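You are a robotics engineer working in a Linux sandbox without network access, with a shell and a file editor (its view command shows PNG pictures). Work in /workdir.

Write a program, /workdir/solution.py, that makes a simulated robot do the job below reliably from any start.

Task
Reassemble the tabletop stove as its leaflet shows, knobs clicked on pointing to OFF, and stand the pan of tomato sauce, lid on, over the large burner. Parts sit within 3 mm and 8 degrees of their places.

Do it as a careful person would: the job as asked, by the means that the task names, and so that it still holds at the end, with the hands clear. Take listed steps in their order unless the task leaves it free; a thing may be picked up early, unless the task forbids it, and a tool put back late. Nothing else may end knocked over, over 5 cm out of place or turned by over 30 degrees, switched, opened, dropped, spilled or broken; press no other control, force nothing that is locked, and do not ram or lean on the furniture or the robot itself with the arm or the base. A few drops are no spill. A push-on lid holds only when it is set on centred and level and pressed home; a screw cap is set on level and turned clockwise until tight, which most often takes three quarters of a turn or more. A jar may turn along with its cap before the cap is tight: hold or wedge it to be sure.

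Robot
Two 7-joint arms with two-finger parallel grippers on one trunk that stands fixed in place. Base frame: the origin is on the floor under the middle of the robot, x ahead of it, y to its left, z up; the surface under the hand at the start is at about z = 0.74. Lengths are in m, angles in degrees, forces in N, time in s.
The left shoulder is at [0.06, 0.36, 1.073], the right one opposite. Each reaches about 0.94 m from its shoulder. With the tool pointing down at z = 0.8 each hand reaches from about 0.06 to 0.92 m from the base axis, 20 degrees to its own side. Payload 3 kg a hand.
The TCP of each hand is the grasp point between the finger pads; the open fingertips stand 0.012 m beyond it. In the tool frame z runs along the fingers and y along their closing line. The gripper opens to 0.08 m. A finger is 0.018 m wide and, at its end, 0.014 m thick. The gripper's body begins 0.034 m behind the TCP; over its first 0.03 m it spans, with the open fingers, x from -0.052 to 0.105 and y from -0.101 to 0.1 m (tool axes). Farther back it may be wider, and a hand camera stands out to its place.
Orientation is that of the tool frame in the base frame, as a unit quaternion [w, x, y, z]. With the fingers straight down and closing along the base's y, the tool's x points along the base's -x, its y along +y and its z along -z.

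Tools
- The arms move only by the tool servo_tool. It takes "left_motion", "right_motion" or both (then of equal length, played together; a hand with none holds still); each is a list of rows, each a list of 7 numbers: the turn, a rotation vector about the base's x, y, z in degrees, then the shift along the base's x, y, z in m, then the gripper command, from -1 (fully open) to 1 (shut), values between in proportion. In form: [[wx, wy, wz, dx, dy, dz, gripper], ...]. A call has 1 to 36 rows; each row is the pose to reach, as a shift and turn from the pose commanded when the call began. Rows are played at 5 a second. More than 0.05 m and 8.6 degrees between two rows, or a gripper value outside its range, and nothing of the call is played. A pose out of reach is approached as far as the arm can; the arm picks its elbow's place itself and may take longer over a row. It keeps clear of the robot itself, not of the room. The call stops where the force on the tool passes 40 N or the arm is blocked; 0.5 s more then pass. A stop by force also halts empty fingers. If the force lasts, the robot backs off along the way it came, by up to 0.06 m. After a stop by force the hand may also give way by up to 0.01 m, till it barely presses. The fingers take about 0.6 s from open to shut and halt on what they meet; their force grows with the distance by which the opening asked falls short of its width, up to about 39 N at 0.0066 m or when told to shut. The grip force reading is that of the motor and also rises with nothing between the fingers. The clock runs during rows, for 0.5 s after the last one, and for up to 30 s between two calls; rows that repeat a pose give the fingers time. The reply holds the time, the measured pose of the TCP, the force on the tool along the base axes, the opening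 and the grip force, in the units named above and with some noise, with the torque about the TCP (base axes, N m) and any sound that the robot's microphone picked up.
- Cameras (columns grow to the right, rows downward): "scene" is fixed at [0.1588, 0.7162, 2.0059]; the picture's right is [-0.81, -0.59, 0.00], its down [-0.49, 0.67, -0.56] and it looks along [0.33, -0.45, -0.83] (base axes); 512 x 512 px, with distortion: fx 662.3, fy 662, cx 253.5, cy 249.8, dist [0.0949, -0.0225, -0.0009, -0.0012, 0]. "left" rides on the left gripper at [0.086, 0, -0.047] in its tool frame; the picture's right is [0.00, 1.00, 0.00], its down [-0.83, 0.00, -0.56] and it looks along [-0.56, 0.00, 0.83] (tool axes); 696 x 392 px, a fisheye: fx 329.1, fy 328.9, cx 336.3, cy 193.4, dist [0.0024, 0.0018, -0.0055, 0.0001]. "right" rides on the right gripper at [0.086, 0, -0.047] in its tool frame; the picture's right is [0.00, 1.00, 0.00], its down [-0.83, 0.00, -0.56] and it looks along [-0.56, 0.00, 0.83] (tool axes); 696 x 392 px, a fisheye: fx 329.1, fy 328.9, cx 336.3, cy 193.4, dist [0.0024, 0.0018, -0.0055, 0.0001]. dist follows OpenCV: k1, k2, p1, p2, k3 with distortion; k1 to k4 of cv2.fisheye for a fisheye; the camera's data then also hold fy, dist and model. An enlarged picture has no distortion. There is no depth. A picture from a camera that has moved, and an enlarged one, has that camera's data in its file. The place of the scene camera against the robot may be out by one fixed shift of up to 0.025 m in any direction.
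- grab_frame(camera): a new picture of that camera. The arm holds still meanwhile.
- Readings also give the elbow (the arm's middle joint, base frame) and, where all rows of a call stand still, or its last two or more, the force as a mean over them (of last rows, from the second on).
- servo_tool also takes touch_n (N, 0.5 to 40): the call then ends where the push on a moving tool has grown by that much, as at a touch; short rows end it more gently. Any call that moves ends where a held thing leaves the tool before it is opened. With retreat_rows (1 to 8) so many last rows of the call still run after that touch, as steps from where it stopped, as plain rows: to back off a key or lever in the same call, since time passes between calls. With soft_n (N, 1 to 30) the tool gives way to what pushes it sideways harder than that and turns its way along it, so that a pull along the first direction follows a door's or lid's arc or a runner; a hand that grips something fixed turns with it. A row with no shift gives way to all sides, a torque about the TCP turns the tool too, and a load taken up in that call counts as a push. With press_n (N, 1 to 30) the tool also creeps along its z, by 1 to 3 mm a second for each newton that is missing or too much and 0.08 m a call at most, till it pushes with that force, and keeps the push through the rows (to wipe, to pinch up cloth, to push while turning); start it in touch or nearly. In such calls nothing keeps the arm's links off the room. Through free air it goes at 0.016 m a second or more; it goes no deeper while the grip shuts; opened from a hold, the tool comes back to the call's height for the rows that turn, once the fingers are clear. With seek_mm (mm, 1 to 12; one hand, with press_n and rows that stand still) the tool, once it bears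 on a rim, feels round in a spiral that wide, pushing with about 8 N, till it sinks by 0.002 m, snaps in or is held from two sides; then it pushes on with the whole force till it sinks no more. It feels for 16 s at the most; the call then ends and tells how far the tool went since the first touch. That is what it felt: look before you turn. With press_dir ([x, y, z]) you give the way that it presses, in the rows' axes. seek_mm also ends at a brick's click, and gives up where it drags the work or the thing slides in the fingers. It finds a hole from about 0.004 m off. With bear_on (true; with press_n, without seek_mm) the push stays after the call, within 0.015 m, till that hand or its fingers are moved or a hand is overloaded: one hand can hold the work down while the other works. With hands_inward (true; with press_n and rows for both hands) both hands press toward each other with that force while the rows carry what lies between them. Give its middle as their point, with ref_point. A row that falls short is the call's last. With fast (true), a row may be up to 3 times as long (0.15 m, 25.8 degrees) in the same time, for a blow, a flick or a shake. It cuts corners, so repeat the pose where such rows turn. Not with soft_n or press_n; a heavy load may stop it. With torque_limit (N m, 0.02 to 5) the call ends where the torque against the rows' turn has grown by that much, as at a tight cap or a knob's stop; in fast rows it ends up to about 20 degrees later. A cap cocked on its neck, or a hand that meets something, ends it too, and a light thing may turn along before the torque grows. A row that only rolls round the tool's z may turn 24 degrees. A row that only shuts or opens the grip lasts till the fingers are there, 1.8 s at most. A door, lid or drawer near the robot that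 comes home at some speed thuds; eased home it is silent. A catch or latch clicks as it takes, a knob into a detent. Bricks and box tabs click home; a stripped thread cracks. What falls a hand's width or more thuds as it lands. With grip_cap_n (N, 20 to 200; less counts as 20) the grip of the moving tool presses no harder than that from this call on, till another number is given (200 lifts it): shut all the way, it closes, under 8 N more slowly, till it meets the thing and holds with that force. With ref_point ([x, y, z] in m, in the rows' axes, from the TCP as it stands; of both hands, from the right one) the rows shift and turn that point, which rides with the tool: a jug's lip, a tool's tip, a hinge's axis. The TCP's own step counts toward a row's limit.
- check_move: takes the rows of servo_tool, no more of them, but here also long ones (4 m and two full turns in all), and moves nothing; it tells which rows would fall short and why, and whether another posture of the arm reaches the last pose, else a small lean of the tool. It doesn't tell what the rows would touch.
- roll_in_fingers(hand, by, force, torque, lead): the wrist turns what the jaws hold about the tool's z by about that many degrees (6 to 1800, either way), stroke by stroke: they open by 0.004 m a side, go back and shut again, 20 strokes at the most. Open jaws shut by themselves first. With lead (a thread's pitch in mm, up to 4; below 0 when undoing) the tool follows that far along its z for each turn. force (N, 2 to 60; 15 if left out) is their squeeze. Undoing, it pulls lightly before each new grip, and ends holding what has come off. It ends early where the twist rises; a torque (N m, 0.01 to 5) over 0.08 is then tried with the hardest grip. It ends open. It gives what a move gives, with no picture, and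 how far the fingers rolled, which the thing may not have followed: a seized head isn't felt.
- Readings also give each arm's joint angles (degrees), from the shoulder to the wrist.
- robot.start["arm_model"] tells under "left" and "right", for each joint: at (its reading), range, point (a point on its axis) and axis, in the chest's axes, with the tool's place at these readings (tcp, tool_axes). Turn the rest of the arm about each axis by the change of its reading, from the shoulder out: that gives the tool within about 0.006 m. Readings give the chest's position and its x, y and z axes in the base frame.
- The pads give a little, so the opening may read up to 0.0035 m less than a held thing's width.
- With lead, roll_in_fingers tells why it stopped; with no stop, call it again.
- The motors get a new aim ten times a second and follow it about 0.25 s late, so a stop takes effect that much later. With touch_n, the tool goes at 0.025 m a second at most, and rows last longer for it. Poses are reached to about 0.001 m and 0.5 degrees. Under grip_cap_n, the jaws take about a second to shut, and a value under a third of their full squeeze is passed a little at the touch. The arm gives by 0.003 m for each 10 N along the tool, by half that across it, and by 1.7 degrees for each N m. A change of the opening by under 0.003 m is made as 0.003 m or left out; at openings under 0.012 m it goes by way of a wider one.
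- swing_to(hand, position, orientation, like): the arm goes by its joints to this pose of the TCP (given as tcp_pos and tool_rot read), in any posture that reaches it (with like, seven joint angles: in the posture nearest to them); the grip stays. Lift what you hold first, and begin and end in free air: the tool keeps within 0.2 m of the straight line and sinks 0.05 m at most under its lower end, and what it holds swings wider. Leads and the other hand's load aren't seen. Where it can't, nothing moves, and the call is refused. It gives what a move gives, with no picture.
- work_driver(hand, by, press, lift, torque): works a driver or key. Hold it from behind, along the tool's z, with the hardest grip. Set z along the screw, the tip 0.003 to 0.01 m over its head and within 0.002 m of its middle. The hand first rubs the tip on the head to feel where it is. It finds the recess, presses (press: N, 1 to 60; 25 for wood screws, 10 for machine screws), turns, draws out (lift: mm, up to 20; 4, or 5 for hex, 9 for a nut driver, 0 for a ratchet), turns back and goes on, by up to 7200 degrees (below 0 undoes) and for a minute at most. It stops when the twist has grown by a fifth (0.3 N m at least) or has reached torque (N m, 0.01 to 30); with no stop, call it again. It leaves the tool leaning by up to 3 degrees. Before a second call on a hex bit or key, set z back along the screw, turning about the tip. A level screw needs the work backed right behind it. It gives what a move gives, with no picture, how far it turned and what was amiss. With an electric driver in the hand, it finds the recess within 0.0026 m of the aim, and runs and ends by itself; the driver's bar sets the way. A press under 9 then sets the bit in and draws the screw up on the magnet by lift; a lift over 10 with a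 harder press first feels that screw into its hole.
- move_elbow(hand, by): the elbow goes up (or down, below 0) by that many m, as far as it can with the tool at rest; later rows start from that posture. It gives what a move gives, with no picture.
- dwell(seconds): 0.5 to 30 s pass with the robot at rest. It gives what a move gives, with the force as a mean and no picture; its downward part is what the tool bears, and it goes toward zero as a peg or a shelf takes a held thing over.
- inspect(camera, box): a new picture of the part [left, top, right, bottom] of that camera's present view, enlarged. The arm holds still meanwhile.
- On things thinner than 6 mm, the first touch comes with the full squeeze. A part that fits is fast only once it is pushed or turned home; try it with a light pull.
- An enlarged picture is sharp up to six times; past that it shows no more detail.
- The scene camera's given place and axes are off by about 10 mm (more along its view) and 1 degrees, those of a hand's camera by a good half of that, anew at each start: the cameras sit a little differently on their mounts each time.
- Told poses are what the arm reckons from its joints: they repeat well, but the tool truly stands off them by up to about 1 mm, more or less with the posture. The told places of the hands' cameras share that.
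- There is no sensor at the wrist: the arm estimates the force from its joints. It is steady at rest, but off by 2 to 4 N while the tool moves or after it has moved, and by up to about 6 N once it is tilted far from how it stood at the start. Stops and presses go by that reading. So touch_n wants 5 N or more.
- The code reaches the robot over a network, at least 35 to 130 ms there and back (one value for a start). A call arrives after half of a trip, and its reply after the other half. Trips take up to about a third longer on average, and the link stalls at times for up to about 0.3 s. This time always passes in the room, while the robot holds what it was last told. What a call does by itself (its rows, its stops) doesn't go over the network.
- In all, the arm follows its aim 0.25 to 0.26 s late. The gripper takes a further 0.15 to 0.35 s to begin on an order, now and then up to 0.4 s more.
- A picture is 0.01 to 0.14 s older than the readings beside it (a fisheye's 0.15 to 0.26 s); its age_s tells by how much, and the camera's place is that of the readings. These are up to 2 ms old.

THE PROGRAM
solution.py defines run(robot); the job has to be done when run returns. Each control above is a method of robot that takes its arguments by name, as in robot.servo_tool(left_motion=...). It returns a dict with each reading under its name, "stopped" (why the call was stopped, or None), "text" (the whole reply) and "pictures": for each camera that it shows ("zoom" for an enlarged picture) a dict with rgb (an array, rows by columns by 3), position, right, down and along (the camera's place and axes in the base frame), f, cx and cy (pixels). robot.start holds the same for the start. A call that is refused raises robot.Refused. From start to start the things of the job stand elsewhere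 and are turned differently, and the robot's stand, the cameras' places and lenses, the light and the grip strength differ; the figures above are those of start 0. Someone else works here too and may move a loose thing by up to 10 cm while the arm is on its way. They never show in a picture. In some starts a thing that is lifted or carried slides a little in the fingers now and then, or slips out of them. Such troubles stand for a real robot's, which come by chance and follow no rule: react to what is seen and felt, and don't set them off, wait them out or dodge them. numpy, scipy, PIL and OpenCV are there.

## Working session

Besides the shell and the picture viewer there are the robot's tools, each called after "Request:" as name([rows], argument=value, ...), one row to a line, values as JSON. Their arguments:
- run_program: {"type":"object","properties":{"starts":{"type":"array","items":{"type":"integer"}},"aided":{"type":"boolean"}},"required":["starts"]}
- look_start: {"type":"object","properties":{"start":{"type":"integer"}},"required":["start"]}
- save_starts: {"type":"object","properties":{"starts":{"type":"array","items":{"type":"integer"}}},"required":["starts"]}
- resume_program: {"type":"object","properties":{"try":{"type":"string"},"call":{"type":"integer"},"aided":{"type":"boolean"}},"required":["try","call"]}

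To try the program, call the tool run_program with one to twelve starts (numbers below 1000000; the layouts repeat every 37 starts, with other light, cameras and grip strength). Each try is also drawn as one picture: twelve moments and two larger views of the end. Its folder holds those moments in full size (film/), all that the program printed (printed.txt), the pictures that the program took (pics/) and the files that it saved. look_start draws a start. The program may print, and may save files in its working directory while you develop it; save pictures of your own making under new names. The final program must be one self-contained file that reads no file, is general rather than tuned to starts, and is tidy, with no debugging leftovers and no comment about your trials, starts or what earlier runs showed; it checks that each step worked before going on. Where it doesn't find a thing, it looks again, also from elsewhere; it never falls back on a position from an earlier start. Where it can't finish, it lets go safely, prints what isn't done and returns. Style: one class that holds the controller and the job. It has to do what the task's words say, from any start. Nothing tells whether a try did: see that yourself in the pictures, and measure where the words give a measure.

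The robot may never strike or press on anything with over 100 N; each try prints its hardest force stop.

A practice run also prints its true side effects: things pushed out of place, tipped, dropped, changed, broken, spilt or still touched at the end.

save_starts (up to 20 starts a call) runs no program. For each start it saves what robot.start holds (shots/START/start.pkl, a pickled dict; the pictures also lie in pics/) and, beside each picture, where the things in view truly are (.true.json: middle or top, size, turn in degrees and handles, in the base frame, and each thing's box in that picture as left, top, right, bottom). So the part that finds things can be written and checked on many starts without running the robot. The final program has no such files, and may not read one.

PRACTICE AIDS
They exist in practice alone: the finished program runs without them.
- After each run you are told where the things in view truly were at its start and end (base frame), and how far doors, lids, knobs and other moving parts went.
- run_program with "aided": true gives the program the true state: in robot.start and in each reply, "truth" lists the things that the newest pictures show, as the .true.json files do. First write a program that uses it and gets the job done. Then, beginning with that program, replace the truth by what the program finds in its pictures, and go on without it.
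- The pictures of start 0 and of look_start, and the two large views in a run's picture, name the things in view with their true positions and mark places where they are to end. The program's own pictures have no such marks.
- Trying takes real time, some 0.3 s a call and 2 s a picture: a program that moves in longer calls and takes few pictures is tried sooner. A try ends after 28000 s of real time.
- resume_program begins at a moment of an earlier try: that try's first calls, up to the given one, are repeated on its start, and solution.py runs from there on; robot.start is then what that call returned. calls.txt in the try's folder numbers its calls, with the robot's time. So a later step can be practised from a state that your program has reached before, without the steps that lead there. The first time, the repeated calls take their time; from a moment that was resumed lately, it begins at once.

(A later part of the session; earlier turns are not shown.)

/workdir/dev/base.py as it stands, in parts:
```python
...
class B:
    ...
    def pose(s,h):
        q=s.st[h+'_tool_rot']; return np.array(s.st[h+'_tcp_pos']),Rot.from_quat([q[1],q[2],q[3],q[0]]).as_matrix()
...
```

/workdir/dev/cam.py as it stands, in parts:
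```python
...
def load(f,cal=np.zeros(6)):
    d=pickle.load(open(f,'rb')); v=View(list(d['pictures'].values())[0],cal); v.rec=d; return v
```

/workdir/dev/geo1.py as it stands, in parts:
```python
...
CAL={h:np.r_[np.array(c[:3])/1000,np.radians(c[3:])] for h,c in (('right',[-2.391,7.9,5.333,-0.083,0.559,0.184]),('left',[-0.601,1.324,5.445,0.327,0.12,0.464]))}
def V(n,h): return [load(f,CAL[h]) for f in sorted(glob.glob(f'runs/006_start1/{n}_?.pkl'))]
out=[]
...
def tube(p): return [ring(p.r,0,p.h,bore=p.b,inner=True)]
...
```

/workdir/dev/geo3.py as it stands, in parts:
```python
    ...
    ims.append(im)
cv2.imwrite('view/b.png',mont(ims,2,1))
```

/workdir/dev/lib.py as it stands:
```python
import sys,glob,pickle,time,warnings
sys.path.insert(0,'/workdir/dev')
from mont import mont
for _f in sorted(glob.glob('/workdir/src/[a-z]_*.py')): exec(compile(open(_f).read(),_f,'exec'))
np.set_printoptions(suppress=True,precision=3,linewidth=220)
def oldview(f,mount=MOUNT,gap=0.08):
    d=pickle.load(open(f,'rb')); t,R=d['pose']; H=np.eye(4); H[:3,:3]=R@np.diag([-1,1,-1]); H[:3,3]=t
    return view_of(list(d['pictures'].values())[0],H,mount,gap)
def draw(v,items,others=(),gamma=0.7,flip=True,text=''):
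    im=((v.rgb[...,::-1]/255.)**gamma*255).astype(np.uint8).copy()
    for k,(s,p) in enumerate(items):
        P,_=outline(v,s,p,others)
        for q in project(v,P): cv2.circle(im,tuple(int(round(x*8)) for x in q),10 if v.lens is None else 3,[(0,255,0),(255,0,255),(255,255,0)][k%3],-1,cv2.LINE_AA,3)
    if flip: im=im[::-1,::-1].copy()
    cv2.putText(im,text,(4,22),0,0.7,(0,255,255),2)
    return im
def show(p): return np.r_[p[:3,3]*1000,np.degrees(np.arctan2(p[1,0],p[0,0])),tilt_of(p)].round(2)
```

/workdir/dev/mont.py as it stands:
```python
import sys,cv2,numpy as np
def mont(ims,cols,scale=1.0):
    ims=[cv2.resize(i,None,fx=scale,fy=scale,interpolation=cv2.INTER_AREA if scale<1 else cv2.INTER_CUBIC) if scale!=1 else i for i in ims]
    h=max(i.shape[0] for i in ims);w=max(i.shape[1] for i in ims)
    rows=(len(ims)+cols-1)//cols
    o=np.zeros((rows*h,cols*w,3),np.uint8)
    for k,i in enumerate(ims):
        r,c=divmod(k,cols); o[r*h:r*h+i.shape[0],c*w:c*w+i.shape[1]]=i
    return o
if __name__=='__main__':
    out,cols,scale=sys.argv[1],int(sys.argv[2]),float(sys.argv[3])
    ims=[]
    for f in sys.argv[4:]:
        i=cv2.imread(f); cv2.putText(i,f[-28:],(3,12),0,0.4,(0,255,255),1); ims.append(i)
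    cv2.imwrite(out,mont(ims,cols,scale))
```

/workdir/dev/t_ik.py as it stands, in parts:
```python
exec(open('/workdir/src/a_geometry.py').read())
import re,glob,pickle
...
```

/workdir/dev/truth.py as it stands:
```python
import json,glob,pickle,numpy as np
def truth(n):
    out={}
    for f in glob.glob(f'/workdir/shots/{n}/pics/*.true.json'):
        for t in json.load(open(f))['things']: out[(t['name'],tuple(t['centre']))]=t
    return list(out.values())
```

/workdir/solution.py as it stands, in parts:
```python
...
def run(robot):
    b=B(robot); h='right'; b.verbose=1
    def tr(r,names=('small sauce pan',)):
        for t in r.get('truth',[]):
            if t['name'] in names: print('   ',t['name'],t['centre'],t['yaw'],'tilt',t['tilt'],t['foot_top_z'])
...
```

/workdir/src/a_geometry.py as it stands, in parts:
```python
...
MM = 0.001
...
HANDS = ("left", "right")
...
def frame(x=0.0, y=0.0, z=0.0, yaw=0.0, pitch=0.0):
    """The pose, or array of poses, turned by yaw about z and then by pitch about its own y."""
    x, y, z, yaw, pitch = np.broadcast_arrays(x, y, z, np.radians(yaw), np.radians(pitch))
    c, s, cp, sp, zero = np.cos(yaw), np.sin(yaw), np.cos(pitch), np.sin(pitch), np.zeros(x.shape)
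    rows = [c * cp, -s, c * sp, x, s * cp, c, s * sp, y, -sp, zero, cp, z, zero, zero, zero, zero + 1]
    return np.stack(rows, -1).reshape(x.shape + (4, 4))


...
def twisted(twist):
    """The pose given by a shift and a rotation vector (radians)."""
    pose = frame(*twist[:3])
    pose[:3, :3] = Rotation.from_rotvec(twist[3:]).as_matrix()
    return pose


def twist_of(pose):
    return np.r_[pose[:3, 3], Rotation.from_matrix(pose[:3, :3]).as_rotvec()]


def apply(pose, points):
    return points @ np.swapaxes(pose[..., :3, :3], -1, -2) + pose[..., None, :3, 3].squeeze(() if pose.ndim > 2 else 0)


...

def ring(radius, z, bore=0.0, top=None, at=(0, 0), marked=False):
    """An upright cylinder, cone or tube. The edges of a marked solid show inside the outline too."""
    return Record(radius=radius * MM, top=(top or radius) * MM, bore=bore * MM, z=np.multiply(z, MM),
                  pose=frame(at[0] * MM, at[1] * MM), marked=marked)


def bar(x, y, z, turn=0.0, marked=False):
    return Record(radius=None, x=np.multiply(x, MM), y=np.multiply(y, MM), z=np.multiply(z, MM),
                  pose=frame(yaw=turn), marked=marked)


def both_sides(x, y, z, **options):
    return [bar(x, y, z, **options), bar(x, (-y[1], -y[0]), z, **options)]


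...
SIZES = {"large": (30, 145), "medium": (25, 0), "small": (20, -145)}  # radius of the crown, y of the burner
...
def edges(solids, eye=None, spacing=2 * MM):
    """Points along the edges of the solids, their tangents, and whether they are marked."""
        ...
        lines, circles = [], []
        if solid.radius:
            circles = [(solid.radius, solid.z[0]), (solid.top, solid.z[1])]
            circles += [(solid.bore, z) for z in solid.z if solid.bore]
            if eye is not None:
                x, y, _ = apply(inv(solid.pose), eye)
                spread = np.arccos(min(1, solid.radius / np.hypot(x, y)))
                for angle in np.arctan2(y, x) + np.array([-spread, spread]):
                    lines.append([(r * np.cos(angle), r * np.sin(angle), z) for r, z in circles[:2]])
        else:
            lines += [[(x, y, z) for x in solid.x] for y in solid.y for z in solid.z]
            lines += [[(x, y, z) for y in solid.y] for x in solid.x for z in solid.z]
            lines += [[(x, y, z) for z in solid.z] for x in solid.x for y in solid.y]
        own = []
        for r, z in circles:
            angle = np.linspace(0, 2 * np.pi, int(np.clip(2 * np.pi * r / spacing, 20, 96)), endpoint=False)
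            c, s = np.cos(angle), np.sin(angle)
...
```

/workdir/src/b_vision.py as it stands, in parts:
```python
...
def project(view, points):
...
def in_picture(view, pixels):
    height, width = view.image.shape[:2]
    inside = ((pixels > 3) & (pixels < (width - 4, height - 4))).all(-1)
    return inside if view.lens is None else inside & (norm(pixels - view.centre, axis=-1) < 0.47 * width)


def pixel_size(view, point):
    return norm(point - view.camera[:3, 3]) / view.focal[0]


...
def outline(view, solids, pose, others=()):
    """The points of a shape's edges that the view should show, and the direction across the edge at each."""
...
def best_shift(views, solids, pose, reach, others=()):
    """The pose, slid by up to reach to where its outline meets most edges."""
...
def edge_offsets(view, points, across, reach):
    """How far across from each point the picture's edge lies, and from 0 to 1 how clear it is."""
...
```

View /workdir/view/a.png

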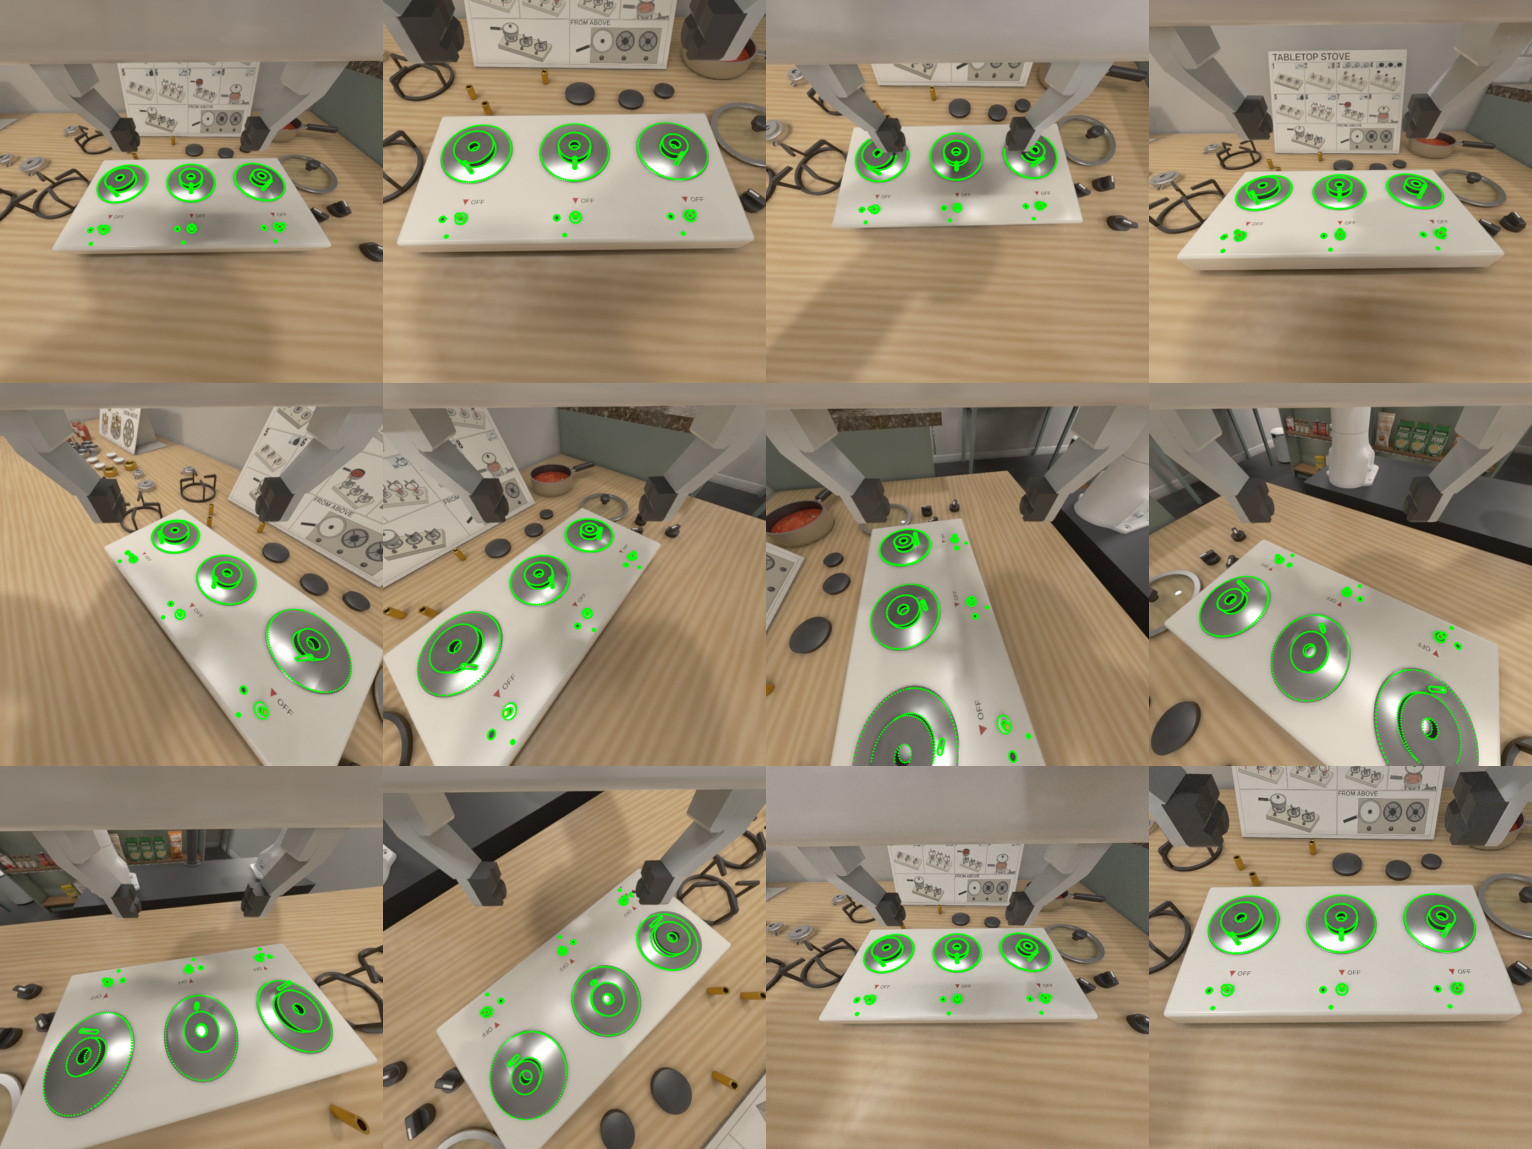

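```bash
cd /workdir; cat > dev/t_ba.py <<'E'
from lib import *
M=np.array([[u,v+b,0] for b in (-145,0,145) for u,v in ((-49.8,0),(-74.1,23.9),(-95.85,13.5))])*MM
def mark(v,P,rad):
    for it in range(3):
        n=60; s=(rad+0.0022)/n
        gx,gy=np.meshgrid(np.arange(-n,n+1)*s,np.arange(-n,n+1)*s)
        uv=project(v,P+np.stack([gx,gy,0*gx],-1)).astype(np.float32)
        if not in_picture(v,uv).all(): return None
        g=cv2.remap(v.rgb.astype(np.float32),uv[...,0],uv[...,1],cv2.INTER_LINEAR)[...,1]; rr=np.hypot(gx,gy)
        ring=(rr>rad+0.001)&(rr<rad+0.002); b=np.median(g[ring]); lo=np.median(g[rr<rad*0.3])
        if it and (lo>0.62*b or np.percentile(g[ring],5)<0.8*b): return None
        w=np.clip(((b-g)/max(b-lo,10)-0.25)/0.5,0,1)*(rr<rad+0.001)+1e-9
        P=P+[(w*gx).sum()/w.sum(),(w*gy).sum()/w.sum(),0]
    return project(v,P)
for h in HANDS:
    m0=pickle.load(open(f'dev/mount1_{h}.pkl','rb'))
    V=[oldview(f,m0) for f in sorted(glob.glob(f'runs/005_start1/calz_{h}_*.pkl'))]
    X=apply(frame(0.5868,-0.1266,0.7903,0.45),M)
    obs=[(i,j,mark(v,P,[0.005,0.0037,0.0018][j%3])) for i,v in enumerate(V) for j,P in enumerate(X)]; obs=[o for o in obs if o[2] is not None]
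    def res(x):
        X=x[6:33].reshape(9,3); E=x[33:].reshape(-1,6)
        for v,e in zip(V,E): v.camera=v.hand@twisted(e)@m0@twisted(x[:6])
        return np.concatenate([(project(V[i],X[j])-uv)/0.1 for i,j,uv in obs]+[(E/([2e-4]*3+[1e-3]*3)).ravel()])
    r=least_squares(res,np.r_[np.zeros(6),X.ravel(),np.zeros(6*len(V))],loss='soft_l1',x_scale=1e-3)
    m=m0@twisted(r.x[:6]); t=twist_of(inv(MOUNT)@m); print(h,len(obs),t[:3]*1000,np.degrees(t[3:])); print(r.x[6:33].reshape(9,3).T*1000)
    E=r.x[33:].reshape(-1,6); print(E[:,:3].std(0)*1000,np.degrees(E[:,3:].std(0)))
    pickle.dump(m,open(f'dev/mountref1_{h}.pkl','wb'))
E
python3 dev/t_ba.py
cat > dev/t_fit.py <<'E'
from lib import *
MT={h:pickle.load(open(f'dev/mountref1_{h}.pkl','rb')) for h in HANDS}
def V(n,h): return [oldview(f,MT[h]) for f in sorted(glob.glob(f'runs/006_start1/{n}_?.pkl'))]
def errdraw(v,s,p,text):
    im=((v.rgb[...,::-1]/255.)**0.6*255).astype(np.uint8).copy()
    P,N=outline(v,s,p); o,c=edge_offsets(v,P,N,0.8*MM)
    for a,b,w in zip(project(v,P),project(v,P+N*o[:,None]*5),c):
        col=(0,int(255*w),int(255*(1-w)))
        cv2.line(im,tuple(int(x*8) for x in a),tuple(int(x*8) for x in b),col,2,cv2.LINE_AA,3); cv2.circle(im,tuple(int(x*8) for x in a),16,col,-1,cv2.LINE_AA,3)
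    im=im[::-1,::-1].copy(); cv2.putText(im,text,(4,22),0,0.7,(0,255,255),2); return im
ST=frame(0.5868,-0.1266,0.79,0.45)
import truth
T=truth.truth(1)
def tp(name,i=0): 
    t=[t for t in T if t['name']==name][i]; return t['centre'][0],t['centre'][1],0.74,t['yaw']+90
cases=[('burner0','right',BURNERS['small'],ST),('burner1','right',BURNERS['medium'],ST),('burner2','right',BURNERS['large'],ST),('spindle','right',SPINDLES['medium'],ST),
 ('tube','left',SHAPES['tube'],frame(0.782,0.076,0.74))]
for s in SIZES:
    cases.append(('crown_'+s,'left',SHAPES[s+' crown'],frame(*tp(s+' burner crown'))@frame(0.0045)))
    cases.append(('cap_'+s,'right',SHAPES[s+' cap'],frame(*tp(s+' flame cap'))))
cases+=[('knob','right',SHAPES['knob'],frame(*tp('control knob'))),('lid','right',SHAPES['lid'],frame(*tp('pan lid'))),('pan','right',SHAPES['pan'],frame(*tp('small sauce pan'))@frame(yaw=-90)@frame(-0.0545))]
v=V('stand','left')[0]; c=[frame(*tp('pan stand',i)) for i in range(3)]
cases.append(('stand','left',SHAPES['stand'],min(c,key=lambda p:norm(project(v,p[:3,3])-348))))
ims={}
for n,h,s,p0 in cases:
    vs=V(n,h); t=time.time(); p=best_shift(vs,s,p0@frame(0.003,-0.004),0.012); f=fit(vs,s,p,(0.005,0.005,0.002,0.1,0.1,5 if p0 is not ST else 0.01))
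    print(n,show(p0),show(f.pose),round(f.found,2),f.points,round(time.time()-t,2))
    for v in vs:
        g=fit([v],s,f.pose,(0.005,0.005,0.005,0.1,0.1,5 if p0 is not ST else 0.01),reaches=(1.5,1,.7,.5)); print('     single',(show(g.pose)-show(f.pose)).round(2),round(g.found,2),'px %.3f'%(pixel_size(v,f.pose[:3,3])*1000))
    ims[n]=[errdraw(v,s,f.pose,n) for v in vs]
cv2.imwrite('view/a.png',mont(ims['burner1']+ims['spindle'][:1]+ims['tube']+ims['crown_large'][:2],4,0.65))
cv2.imwrite('view/b.png',mont(ims['cap_large']+ims['knob'][:2]+ims['lid'][:1]+ims['pan'][:2]+ims['stand'][:1],4,0.65))
E
python3 dev/t_fit.py
```

```text
left 88 [-0.27   1.661  5.521] [0.327 0.053 0.556]
[[ 537.719  513.519  491.772  536.773  512.543  490.765  535.782  511.572  489.803]
 [-271.969 -248.029 -258.569 -127.083 -103.149 -113.699   17.763   41.693   31.168]
 [ 789.956  789.926  789.939  789.946  789.955  789.975  790.021  790.016  789.975]]
[0.087 0.092 0.149] [0.035 0.034 0.052]
right 106 [-2.453  7.337  5.165] [-0.071  0.604  0.131]
[[ 538.168  513.857  492.105  536.845  512.521  490.769  535.525  511.204  489.44 ]
 [-272.282 -248.362 -258.98  -127.206 -103.306 -113.926   17.86    41.763   31.144]
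 [ 789.793  789.823  789.843  789.816  789.82   789.842  789.77   789.784  789.819]]
[0.068 0.119 0.101] [0.026 0.014 0.036]
burner0 [ 586.8  -126.6   790.      0.45    0.  ] [ 586.83 -126.95  790.15    0.45    0.03] 0.52 561 0.11
     single [-0.02  0.04  0.18  0.    0.02] 0.63 px 0.254
     single [-2.25 -0.15  2.11  0.    0.04] 0.43 px 0.236
burner1 [ 586.8  -126.6   790.      0.45    0.  ] [ 586.95 -126.89  790.01    0.45    0.03] 0.49 922 0.18
     single [ 0.17  0.   -0.36  0.    0.03] 0.64 px 0.206
     single [ 0.09 -0.04 -0.37  0.    0.01] 0.48 px 0.182
     single [-0.11 -0.04  0.13  0.    0.04] 0.48 px 0.197
burner2 [ 586.8  -126.6   790.      0.45    0.  ] [ 586.77 -126.99  790.      0.45    0.  ] 0.49 593 0.09
     single [ 0.07 -0.26 -0.61  0.    0.03] 0.65 px 0.254
     single [ 0.4   0.24 -0.3   0.    0.02] 0.51 px 0.235
spindle [ 586.8  -126.6   790.      0.45    0.  ] [ 586.87 -127.04  789.59    0.45    0.07] 0.66 436 0.16
     single [-0.13 -0.92  0.46  0.    0.05] 0.72 px 0.120
     single [-0.12 -0.11  0.97  0.    0.  ] 0.69 px 0.131
     single [-0.53  0.11  0.16  0.    0.02] 0.68 px 0.143
tube [782.  76. 740.   0.   0.] [781.14  76.09 739.07   0.     0.02] 0.73 162 0.09
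     single [ 0.57  0.03 -1.51  0.    0.02] 0.79 px 0.098
     single [ 2.59 -1.59 -1.74  0.    0.  ] 0.85 px 0.097
crown_large [718.33 335.24 740.    16.     0.  ] [717.5  334.77 740.27  15.44   0.05] 0.58 1003 0.18
     single [ 0.18  0.04 -0.81  0.22  0.  ] 0.73 px 0.155
     single [ 0.04 -0.03 -0.68 -0.01  0.  ] 0.65 px 0.136
     single [ 0.72 -0.12 -0.28 -0.32 -0.01] 0.71 px 0.143
cap_large [ 788. -137.  740.  -13.    0.] [ 787.4  -138.04  739.51  -13.      0.03] 0.85 211 0.08
     single [ 0.1  -0.02 -0.3   0.    0.01] 0.9 px 0.121
     single [ 0.28  0.04 -0.15  0.   -0.03] 0.83 px 0.119
crown_medium [908.69 327.42 740.   -35.     0.  ] [908.74 327.3  739.32 -34.71   0.07] 0.61 586 0.14
     single [-0.31  0.09  0.46 -0.21 -0.01] 0.68 px 0.143
     single [-0.42 -0.26  0.22  0.14 -0.02] 0.69 px 0.144
cap_medium [ 770. -238.  740.   19.    0.] [ 770.12 -238.52  738.77   19.      0.01] 0.66 181 0.07
     single [-0.26 -0.1   0.63  0.   -0.01] 0.9 px 0.122
     single [-0.21  0.08  0.01  0.    0.01] 0.54 px 0.119
crown_small [742.64 436.65 740.    36.     0.  ] [742.84 436.07 739.54  35.63   0.02] 0.63 769 0.14
     single [-0.18  0.3  -0.26  0.16  0.01] 0.75 px 0.156
     single [-0.08  0.01  0.15  0.24  0.  ] 0.68 px 0.137
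     single [-0.24 -0.22  0.09 -0.33  0.  ] 0.7 px 0.143
cap_small [ 794. -308.  740.    0.    0.] [ 793.82 -308.53  739.15    0.      0.02] 0.87 148 0.08
     single [-0.14 -0.04  0.32  0.    0.  ] 0.9 px 0.121
     single [-0.18  0.03  0.11 -0.    0.01] 0.85 px 0.119
knob [ 552. -390.  740.   43.    0.] [ 551.78 -390.12  739.36   42.53    0.01] 0.72 443 0.25
     single [-0.05 -0.06  0.68 -0.22 -0.01] 0.87 px 0.110
     single [ 0.17  0.04 -0.25 -0.13  0.  ] 0.85 px 0.090
     single [-0.75  1.31  0.91  2.09  0.  ] 0.52 px 0.102
     single [-0.16 -0.07  0.12 -0.2   0.  ] 0.82 px 0.101
lid [ 684. -444.  740.   -2.    0.] [ 684.12 -444.49  739.22   -2.      0.14] 0.7 495 0.08
     single [-0.02 -0.25  0.57  0.    0.  ] 0.72 px 0.298
     single [ 0.31  0.24 -0.17  0.    0.03] 0.77 px 0.282
pan [ 896.93 -439.88  740.   -107.      0.  ] [ 897.02 -440.04  739.52 -106.25    0.05] 0.65 1180 0.13
     single [-0.05  0.08  0.11  0.02  0.  ] 0.7 px 0.498
     single [ 0.18  0.56 -0.5  -0.02  0.02] 0.72 px 0.500
     single [ 0.13 -0.32  0.06  0.12 -0.03] 0.69 px 0.467
stand [568. 349. 740.   2.   0.] [567.02 348.84 740.3    2.26   0.03] 0.69 1406 0.28
     single [ 0.43  0.36 -0.67  0.07 -0.01] 0.85 px 0.282
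     single [ 0.77 -0.09 -0.69  0.03  0.  ] 0.82 px 0.263
     single [ 0.1  -0.29 -0.3  -0.03  0.03] 0.85 px 0.268
```

View /workdir/view/a.png

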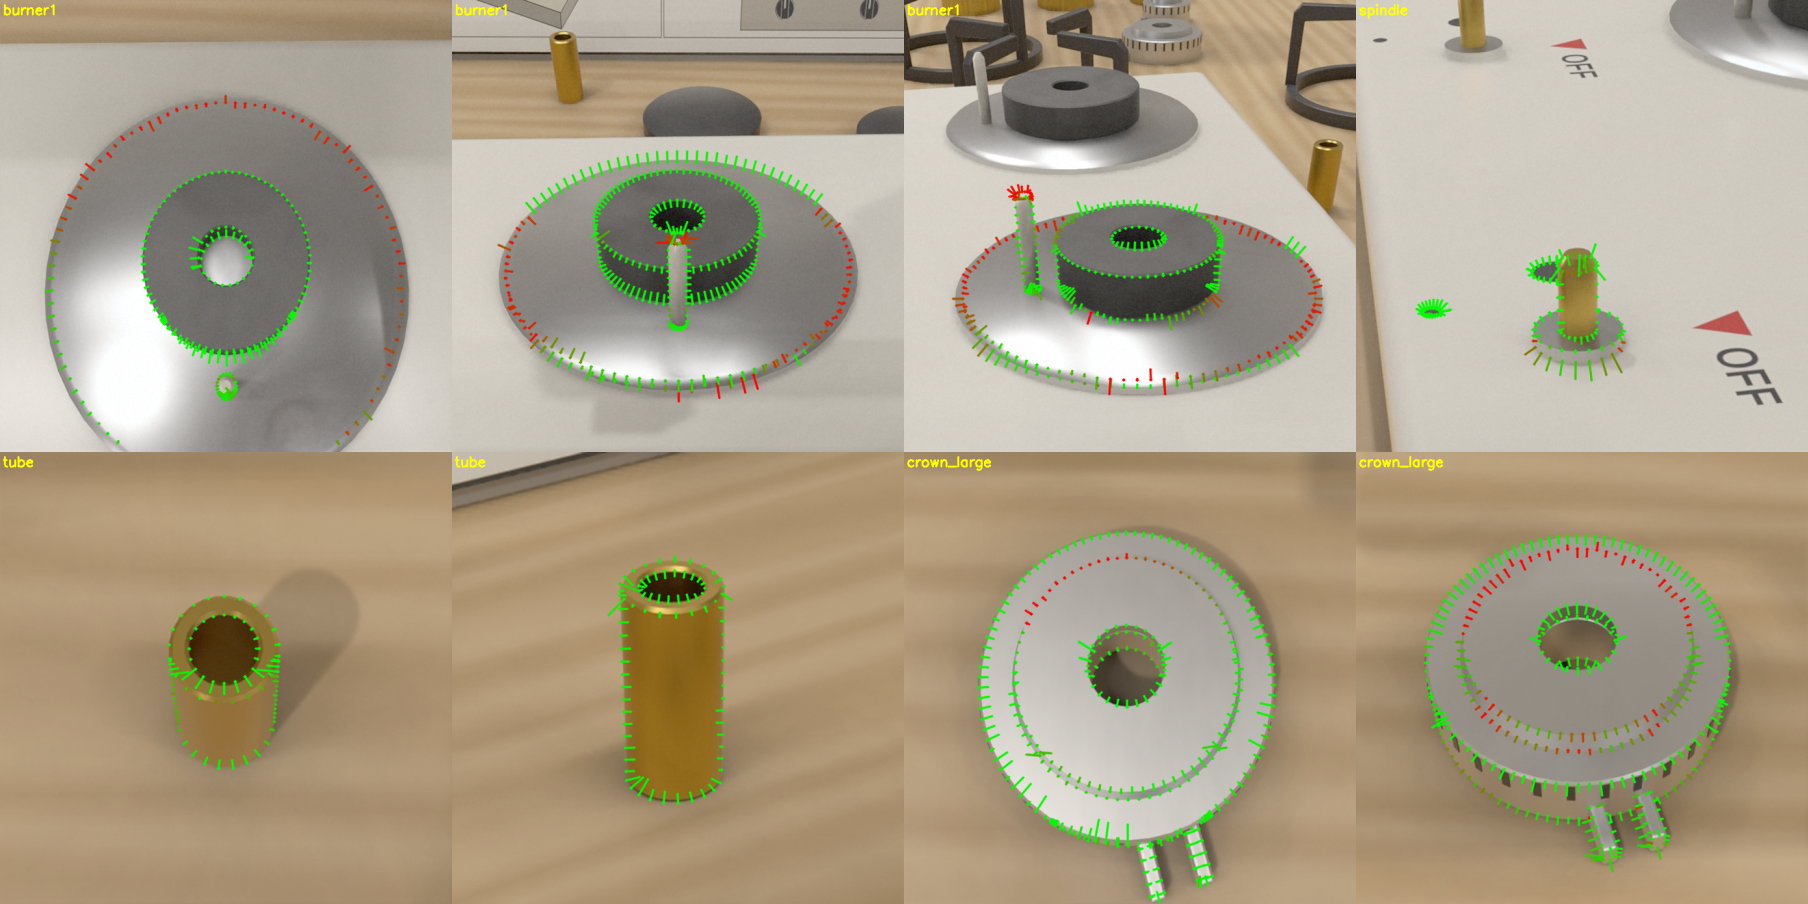

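View /workdir/view/b.png

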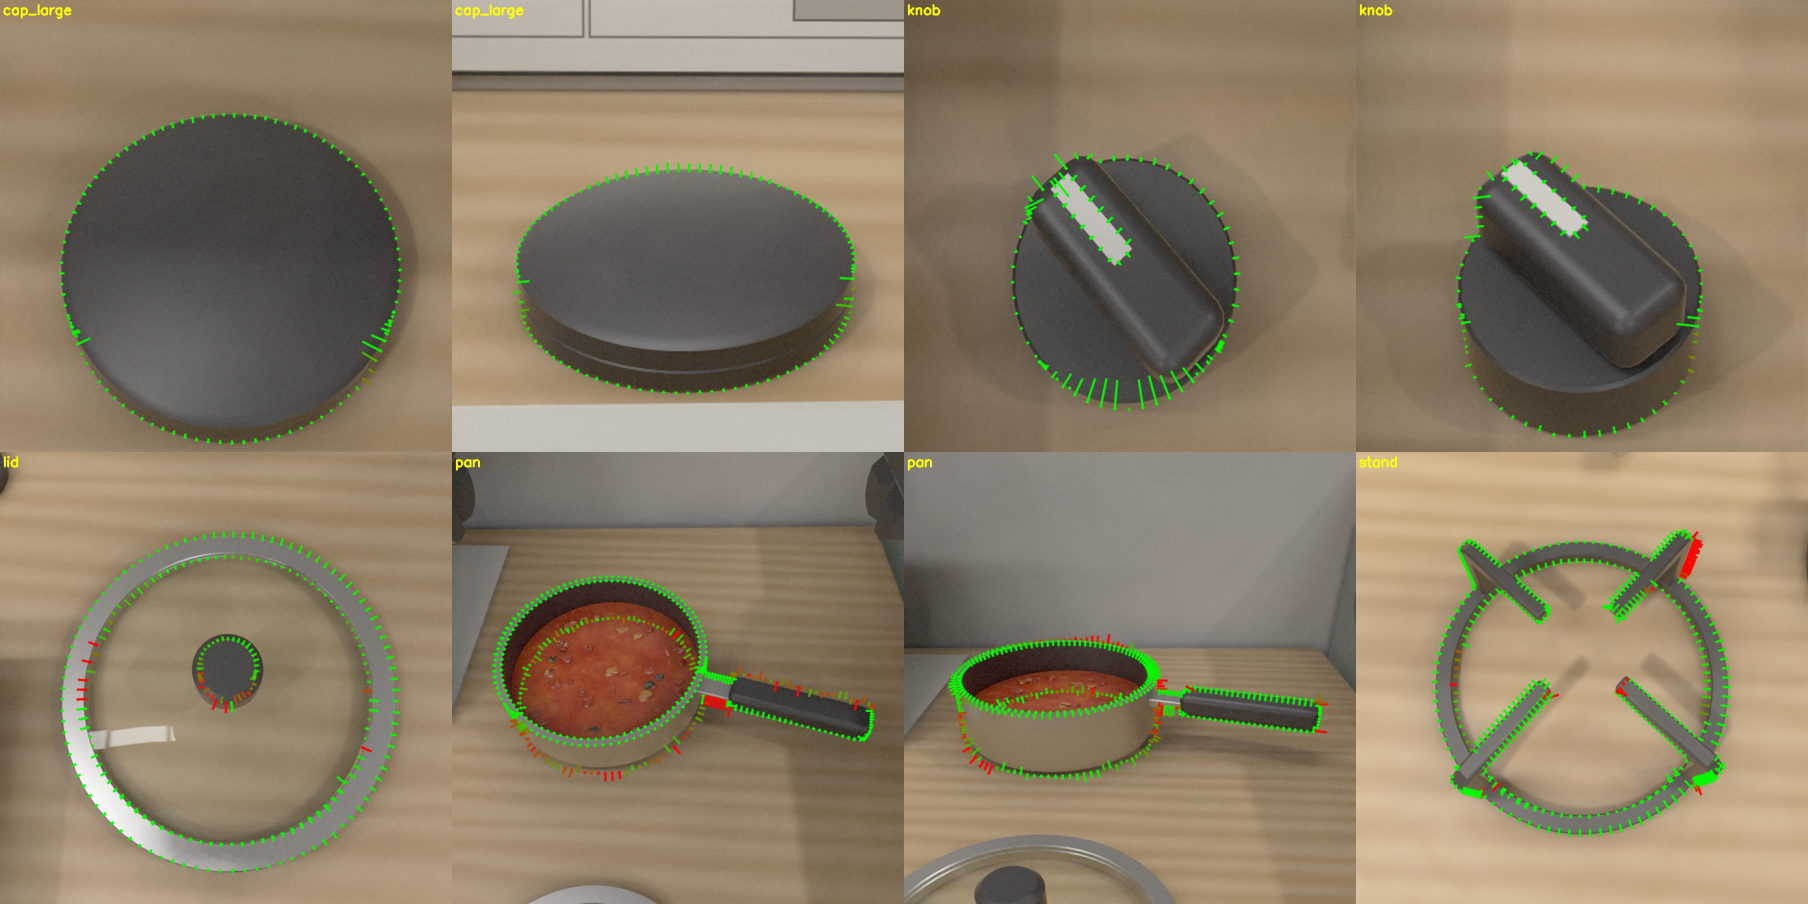

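```bash
cd /workdir; python3 - <<'E'
s=open('src/a_geometry.py').read()
s=s.replace('''def ring(radius, z, bore=0.0, top=None, at=(0, 0), marked=False):
    """An upright cylinder, cone or tube. The edges of a marked solid show inside the outline too."""
    return Record(radius=radius * MM, top=(top or radius) * MM, bore=bore * MM, z=np.multiply(z, MM),
                  pose=frame(at[0] * MM, at[1] * MM), marked=marked)''','''def ring(radius, z, bore=0.0, top=None, bulge=0.0, at=(0, 0), marked=False):
    """An upright cylinder, cone or tube, its flank bulging beyond its rounded edges.

    The edges of a marked solid show inside the outline of the whole shape too.
    """
    return Record(radius=radius * MM, top=(top or radius) * MM, bore=bore * MM, bulge=bulge * MM,
                  z=np.multiply(z, MM), pose=frame(at[0] * MM, at[1] * MM), marked=marked)''')
s=s.replace('''                    lines.append([(r * np.cos(angle), r * np.sin(angle), z) for r, z in circles[:2]])''','''                    way = np.array([np.cos(angle), np.sin(angle)])
                    lines.append([(*(r + solid.bulge) * way, z) for r, z in circles[:2]])''')
open('src/a_geometry.py','w').write(s)
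E
cat > dev/t_shape.py <<'E'
from lib import *
import truth
MT={h:pickle.load(open(f'dev/mountref1_{h}.pkl','rb')) for h in HANDS}
def V(n,h): return [oldview(f,MT[h]) for f in sorted(glob.glob(f'runs/006_start1/{n}_?.pkl'))]
def errdraw(v,s,p,text):
    im=((v.rgb[...,::-1]/255.)**0.6*255).astype(np.uint8).copy()
    P,N=outline(v,s,p); o,c=edge_offsets(v,P,N,0.8*MM)
    for a,b,w in zip(project(v,P),project(v,P+N*o[:,None]*5),c):
        col=(0,int(255*w),int(255*(1-w)))
        cv2.line(im,tuple(int(x*8) for x in a),tuple(int(x*8) for x in b),col,1,cv2.LINE_AA,3); cv2.circle(im,tuple(int(x*8) for x in a),12,col,-1,cv2.LINE_AA,3)
    im=im[::-1,::-1].copy(); cv2.putText(im,text,(4,22),0,0.7,(0,255,255),2); return im
def shapefit(name,make,par,groups,zs=0.15,reaches=(2,1.2,1,.7,.6,.5,.5)):
    """groups: list of (views,pose,args)"""
    keys=list(par); x=np.array([par[k] for k in keys],float); x0=x.copy()
    poses=[fit(vs,make(Record(**par),*a),p,(.005,.005,.0003,.01,.01,3)).pose for vs,p,a in groups]
    nv=sum(len(g[0]) for g in groups); E=np.zeros((nv,3)); z0=[g[1][2,3] for g in groups]
    for reach in reaches:
        rows=[];rhs=[];W=[];iv=0;n=len(x)+4*len(groups)+3*nv
        for gi,(vs,_,a) in enumerate(groups):
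            for v in vs:
                p=frame(*E[iv]*MM)@poses[gi]; S=make(Record(**dict(zip(keys,x))),*a)
                P,N=outline(v,S,p); o,c=edge_offsets(v,P,N,reach*MM); J=np.zeros((len(P),n))
                eye=apply(inv(p),v.camera[:3,3]); A=apply(p,edges(S,eye)[0]); idx=np.array([np.argmin(norm(A-q,axis=1)) for q in P])
                for k in range(len(x)):
                    for d in (1e-4,-1e-4):
                        y=x.copy(); y[k]+=d; B=edges(make(Record(**dict(zip(keys,y))),*a),eye)[0]
                        if len(B)==len(A): J[:,k]=((apply(p,B)-A)[idx]*N).sum(1)/d/MM; break
                j=len(x)+4*gi; J[:,j:j+3]=N; J[:,j+3]=np.cross(P-p[:3,3],N)[:,2]/MM*np.pi/180
                j=len(x)+4*len(groups)+3*iv; J[:,j:j+3]=N
                rows.append(J); rhs.append(o/MM); W.append(c); iv+=1
        J=np.vstack(rows); r=np.concatenate(rhs); W=np.concatenate(W); d=np.zeros(n)
        pr=np.r_[np.full(len(x),1/1.0**2),np.tile([0.01,0.01,1/zs**2,0.01],len(groups)),np.full(3*nv,1/0.2**2)]
        cur=np.r_[x-x0,np.concatenate([[0,0,(p[2,3]-z)/MM,0] for p,z in zip(poses,z0)]),E.ravel()]
        for it in range(8):
            w=W/(1+((r-J@d)/(0.25*reach))**2)/0.12**2/4
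            d=np.linalg.solve((J.T*w)@J+np.diag(pr),(J.T*w)@r-pr*cur)
        x+=d[:len(x)]; E+=d[-3*nv:].reshape(-1,3)
        for gi in range(len(groups)):
            j=len(x)+4*gi; poses[gi]=frame(*d[j:j+3]*MM)@poses[gi]@frame(yaw=d[j+3])
    print(name,{k:round(float(a),2) for k,a in zip(keys,x)},'med',np.median(abs(r-J@d)[W>.5]).round(3),'z',[round(p[2,3]*1000,2) for p in poses],'E',E.std(0))
    ims=[];iv=0
    for gi,(vs,_,a) in enumerate(groups):
        for v in vs: ims.append(errdraw(v,make(Record(**dict(zip(keys,x))),*a),frame(*E[iv]*MM)@poses[gi],name)); iv+=1
    return ims
ST=frame(0.5868,-0.127,0.78985,0.45); T=truth.truth(1)
def tp(name,i=0): 
    t=[t for t in T if t['name']==name][i]; return t['centre'][0],t['centre'][1],0.7398,t['yaw']+90
def burner(p,r,y): return [ring(p.rt,(0,p.ht),top=p.rt2,at=(28,y),marked=True),ring(r-p.db,(p.z0,p.hb),top=r-p.db2,bore=p.rh,at=(28,y),marked=True),ring(p.rp,(p.zp,p.hp),at=(28-r-p.dp,y),marked=True)]
A=shapefit('burner',burner,dict(rt=51.8,rt2=51,ht=1.5,db=2,db2=2.1,z0=4,hb=15,rh=7.5,rp=2.2,zp=3.5,hp=27.5,dp=5.5),[(V(f'burner{i}','right'),ST,SIZES[s]) for i,s in enumerate(['small','medium','large'])])
B=shapefit('spindle',lambda p:[ring(p.rw,(0,p.hw),at=(p.x,0),marked=True),ring(p.rs,(p.hw,p.hs),bulge=p.b,at=(p.x,0),marked=True),ring(p.r1,(0,0.01),at=(-74.1,23.9),marked=True),ring(p.r2,(0,0.01),at=(-95.85,13.5),marked=True)],dict(rw=7,hw=1.9,x=-74,rs=2.6,b=.4,hs=13.3,r1=3.6,r2=1.5),[(V('spindle','right'),ST,())])
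C=shapefit('tube',lambda p:[ring(p.r,(p.z0,p.h),bore=p.b,bulge=p.bu,marked=True)],dict(r=6.7,z0=0.3,h=29.7,b=4.5,bu=.25),[(V('tube','left'),frame(0.7812,0.0761,0.7398),())])
D=shapefit('crown',lambda p,r:[ring(r-p.d,(p.z0,p.h),top=r-p.d2,bore=p.b,marked=True),ring(r-p.r1,(p.h,p.h2),bore=p.b,top=r-p.r2,marked=True),*both_sides((-r-p.fl,1-r),(p.f0,p.f1),(p.fz0,p.fz1),marked=True)],dict(d=0,d2=.2,z0=0,h=14,b=7.75,r1=7,r2=7.8,h2=18.55,fl=8.8,f0=3.4,f1=6,fz0=0,fz1=5.5),[(V('crown_'+s,'left'),frame(*tp(s+' burner crown'))@frame(.0045),(SIZES[s][0],)) for s in SIZES])
E_=shapefit('cap',lambda p,r:[ring(r-p.d,(0,p.h),top=r-p.d2)],dict(d=.1,d2=.1,h=8.3),[(V('cap_'+s,'right'),frame(*tp(s+' flame cap')),(SIZES[s][0],)) for s in SIZES])
F=shapefit('knob',lambda p:[ring(p.r,(0,p.h),top=p.r2),bar((-p.l,p.l),(-p.w,p.w),(p.h,p.h2)),bar((p.s0,p.s1),(-p.sw,p.sw),(p.sz-.01,p.sz),marked=True)],dict(r=15.9,r2=15.9,h=12.6,l=14.2,w=5.3,h2=23.5,s0=0,s1=13,sw=1.56,sz=25),[(V('knob','right'),frame(*tp('control knob')),())])
G=shapefit('lid',lambda p:[ring(p.r,(p.z0,p.z1),bore=p.b),ring(p.k,(p.k0,p.k1),bulge=p.bu)],dict(r=71.6,z0=4.5,z1=8.4,b=62.4,k=12.6,k0=26,k1=37,bu=.4),[(V('lid','right'),frame(*tp('pan lid')),())])
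H=shapefit('pan',lambda p:[ring(p.r,(p.s,p.h),bore=p.b,marked=True),ring(p.r0,(p.z0,p.s),top=p.r),bar((71,p.x0),(-p.nw,p.nw),(p.n0,p.n1)),bar((p.x0,p.x1),(-p.w,p.w),(p.h0,p.h1))],dict(r=71,s=32.6,h=44.65,b=66.8,r0=70.5,z0=1,x0=91,nw=8,n0=33,n1=37,x1=179,w=10,h0=28,h1=41),[(V('pan','right'),frame(*tp('small sauce pan'))@frame(yaw=-90)@frame(-0.0545),())])
I=shapefit('stand',lambda p:[ring(p.r,(0,p.h),bore=p.b)]+[bar(x,(-w,w),z,t) for t in (45,135,225,315) for x,w,z in (((p.p0,p.p1),p.pw,(p.h,p.pz)),((p.a0,p.a1),p.aw,(p.z0,p.z1)))],dict(r=60.35,h=7.1,b=53.7,p0=54.5,p1=60,pw=2.9,pz=48,a0=19,a1=58,aw=2.9,z0=44.5,z1=51),[(V('stand','left'),frame(.567,.3488,.7398,2),())])
cv2.imwrite('view/a.png',mont(A[2:5]+B[:1]+C+D[:2],4,0.65)); cv2.imwrite('view/b.png',mont(B[1:]+F[:1]+G+H[:1]+I[1:],4,0.65))
E
python3 dev/t_shape.py
```

```text
burner {'rt': 52.67, 'rt2': 52.66, 'ht': 0.09, 'db': 1.99, 'db2': 1.94, 'z0': 2.55, 'hb': 13.65, 'rh': 7.45, 'rp': 2.25, 'zp': 2.17, 'hp': 25.86, 'dp': 5.66} med 0.049 z [np.float64(790.27), np.float64(790.36), np.float64(790.19)] E [0.298 0.369 0.239]
spindle {'rw': 6.98, 'hw': 1.58, 'x': -73.97, 'rs': 2.9, 'b': 0.04, 'hs': 13.0, 'r1': 3.85, 'r2': 1.72} med 0.03 z [np.float64(789.85)] E [0.115 0.064 0.097]
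tube {'r': 6.96, 'z0': 0.13, 'h': 29.12, 'b': 4.39, 'bu': -0.06} med 0.046 z [np.float64(739.78)] E [0.033 0.024 0.051]
crown {'d': 0.02, 'd2': 0.05, 'z0': 0.04, 'h': 14.01, 'b': 7.7, 'r1': 6.9, 'r2': 7.81, 'h2': 18.59, 'fl': 8.7, 'f0': 3.28, 'f1': 6.09, 'fz0': -0.33, 'fz1': 5.24} med 0.042 z [np.float64(739.83), np.float64(739.79), np.float64(739.77)] E [0.121 0.157 0.154]
cap {'d': 0.21, 'd2': 0.12, 'h': 8.48} med 0.034 z [np.float64(739.71), np.float64(739.65), np.float64(739.76)] E [0.149 0.054 0.174]
knob {'r': 15.89, 'r2': 15.94, 'h': 12.15, 'l': 14.24, 'w': 5.49, 'h2': 23.47, 's0': -0.08, 's1': 13.16, 'sw': 1.61, 'sz': 25.03} med 0.027 z [np.float64(739.74)] E [0.057 0.051 0.082]
lid {'r': 71.55, 'z0': 4.23, 'z1': 8.09, 'b': 62.21, 'k': 13.74, 'k0': 25.19, 'k1': 36.8, 'bu': 0.06} med 0.106 z [np.float64(739.76)] E [0.074 0.251 0.253]
pan {'r': 70.96, 's': 32.25, 'h': 44.47, 'b': 66.65, 'r0': 69.41, 'z0': 0.81, 'x0': 91.48, 'nw': 7.74, 'n0': 35.38, 'n1': 36.25, 'x1': 178.73, 'w': 8.21, 'h0': 27.95, 'h1': 41.0} med 0.085 z [np.float64(739.82)] E [0.083 0.262 0.292]
stand {'r': 60.34, 'h': 6.87, 'b': 53.72, 'p0': 54.58, 'p1': 61.04, 'pw': 2.72, 'pz': 47.07, 'a0': 18.36, 'a1': 57.39, 'aw': 2.84, 'z0': 44.37, 'z1': 50.94} med 0.052 z [np.float64(739.9)] E [0.264 0.258 0.124]
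```

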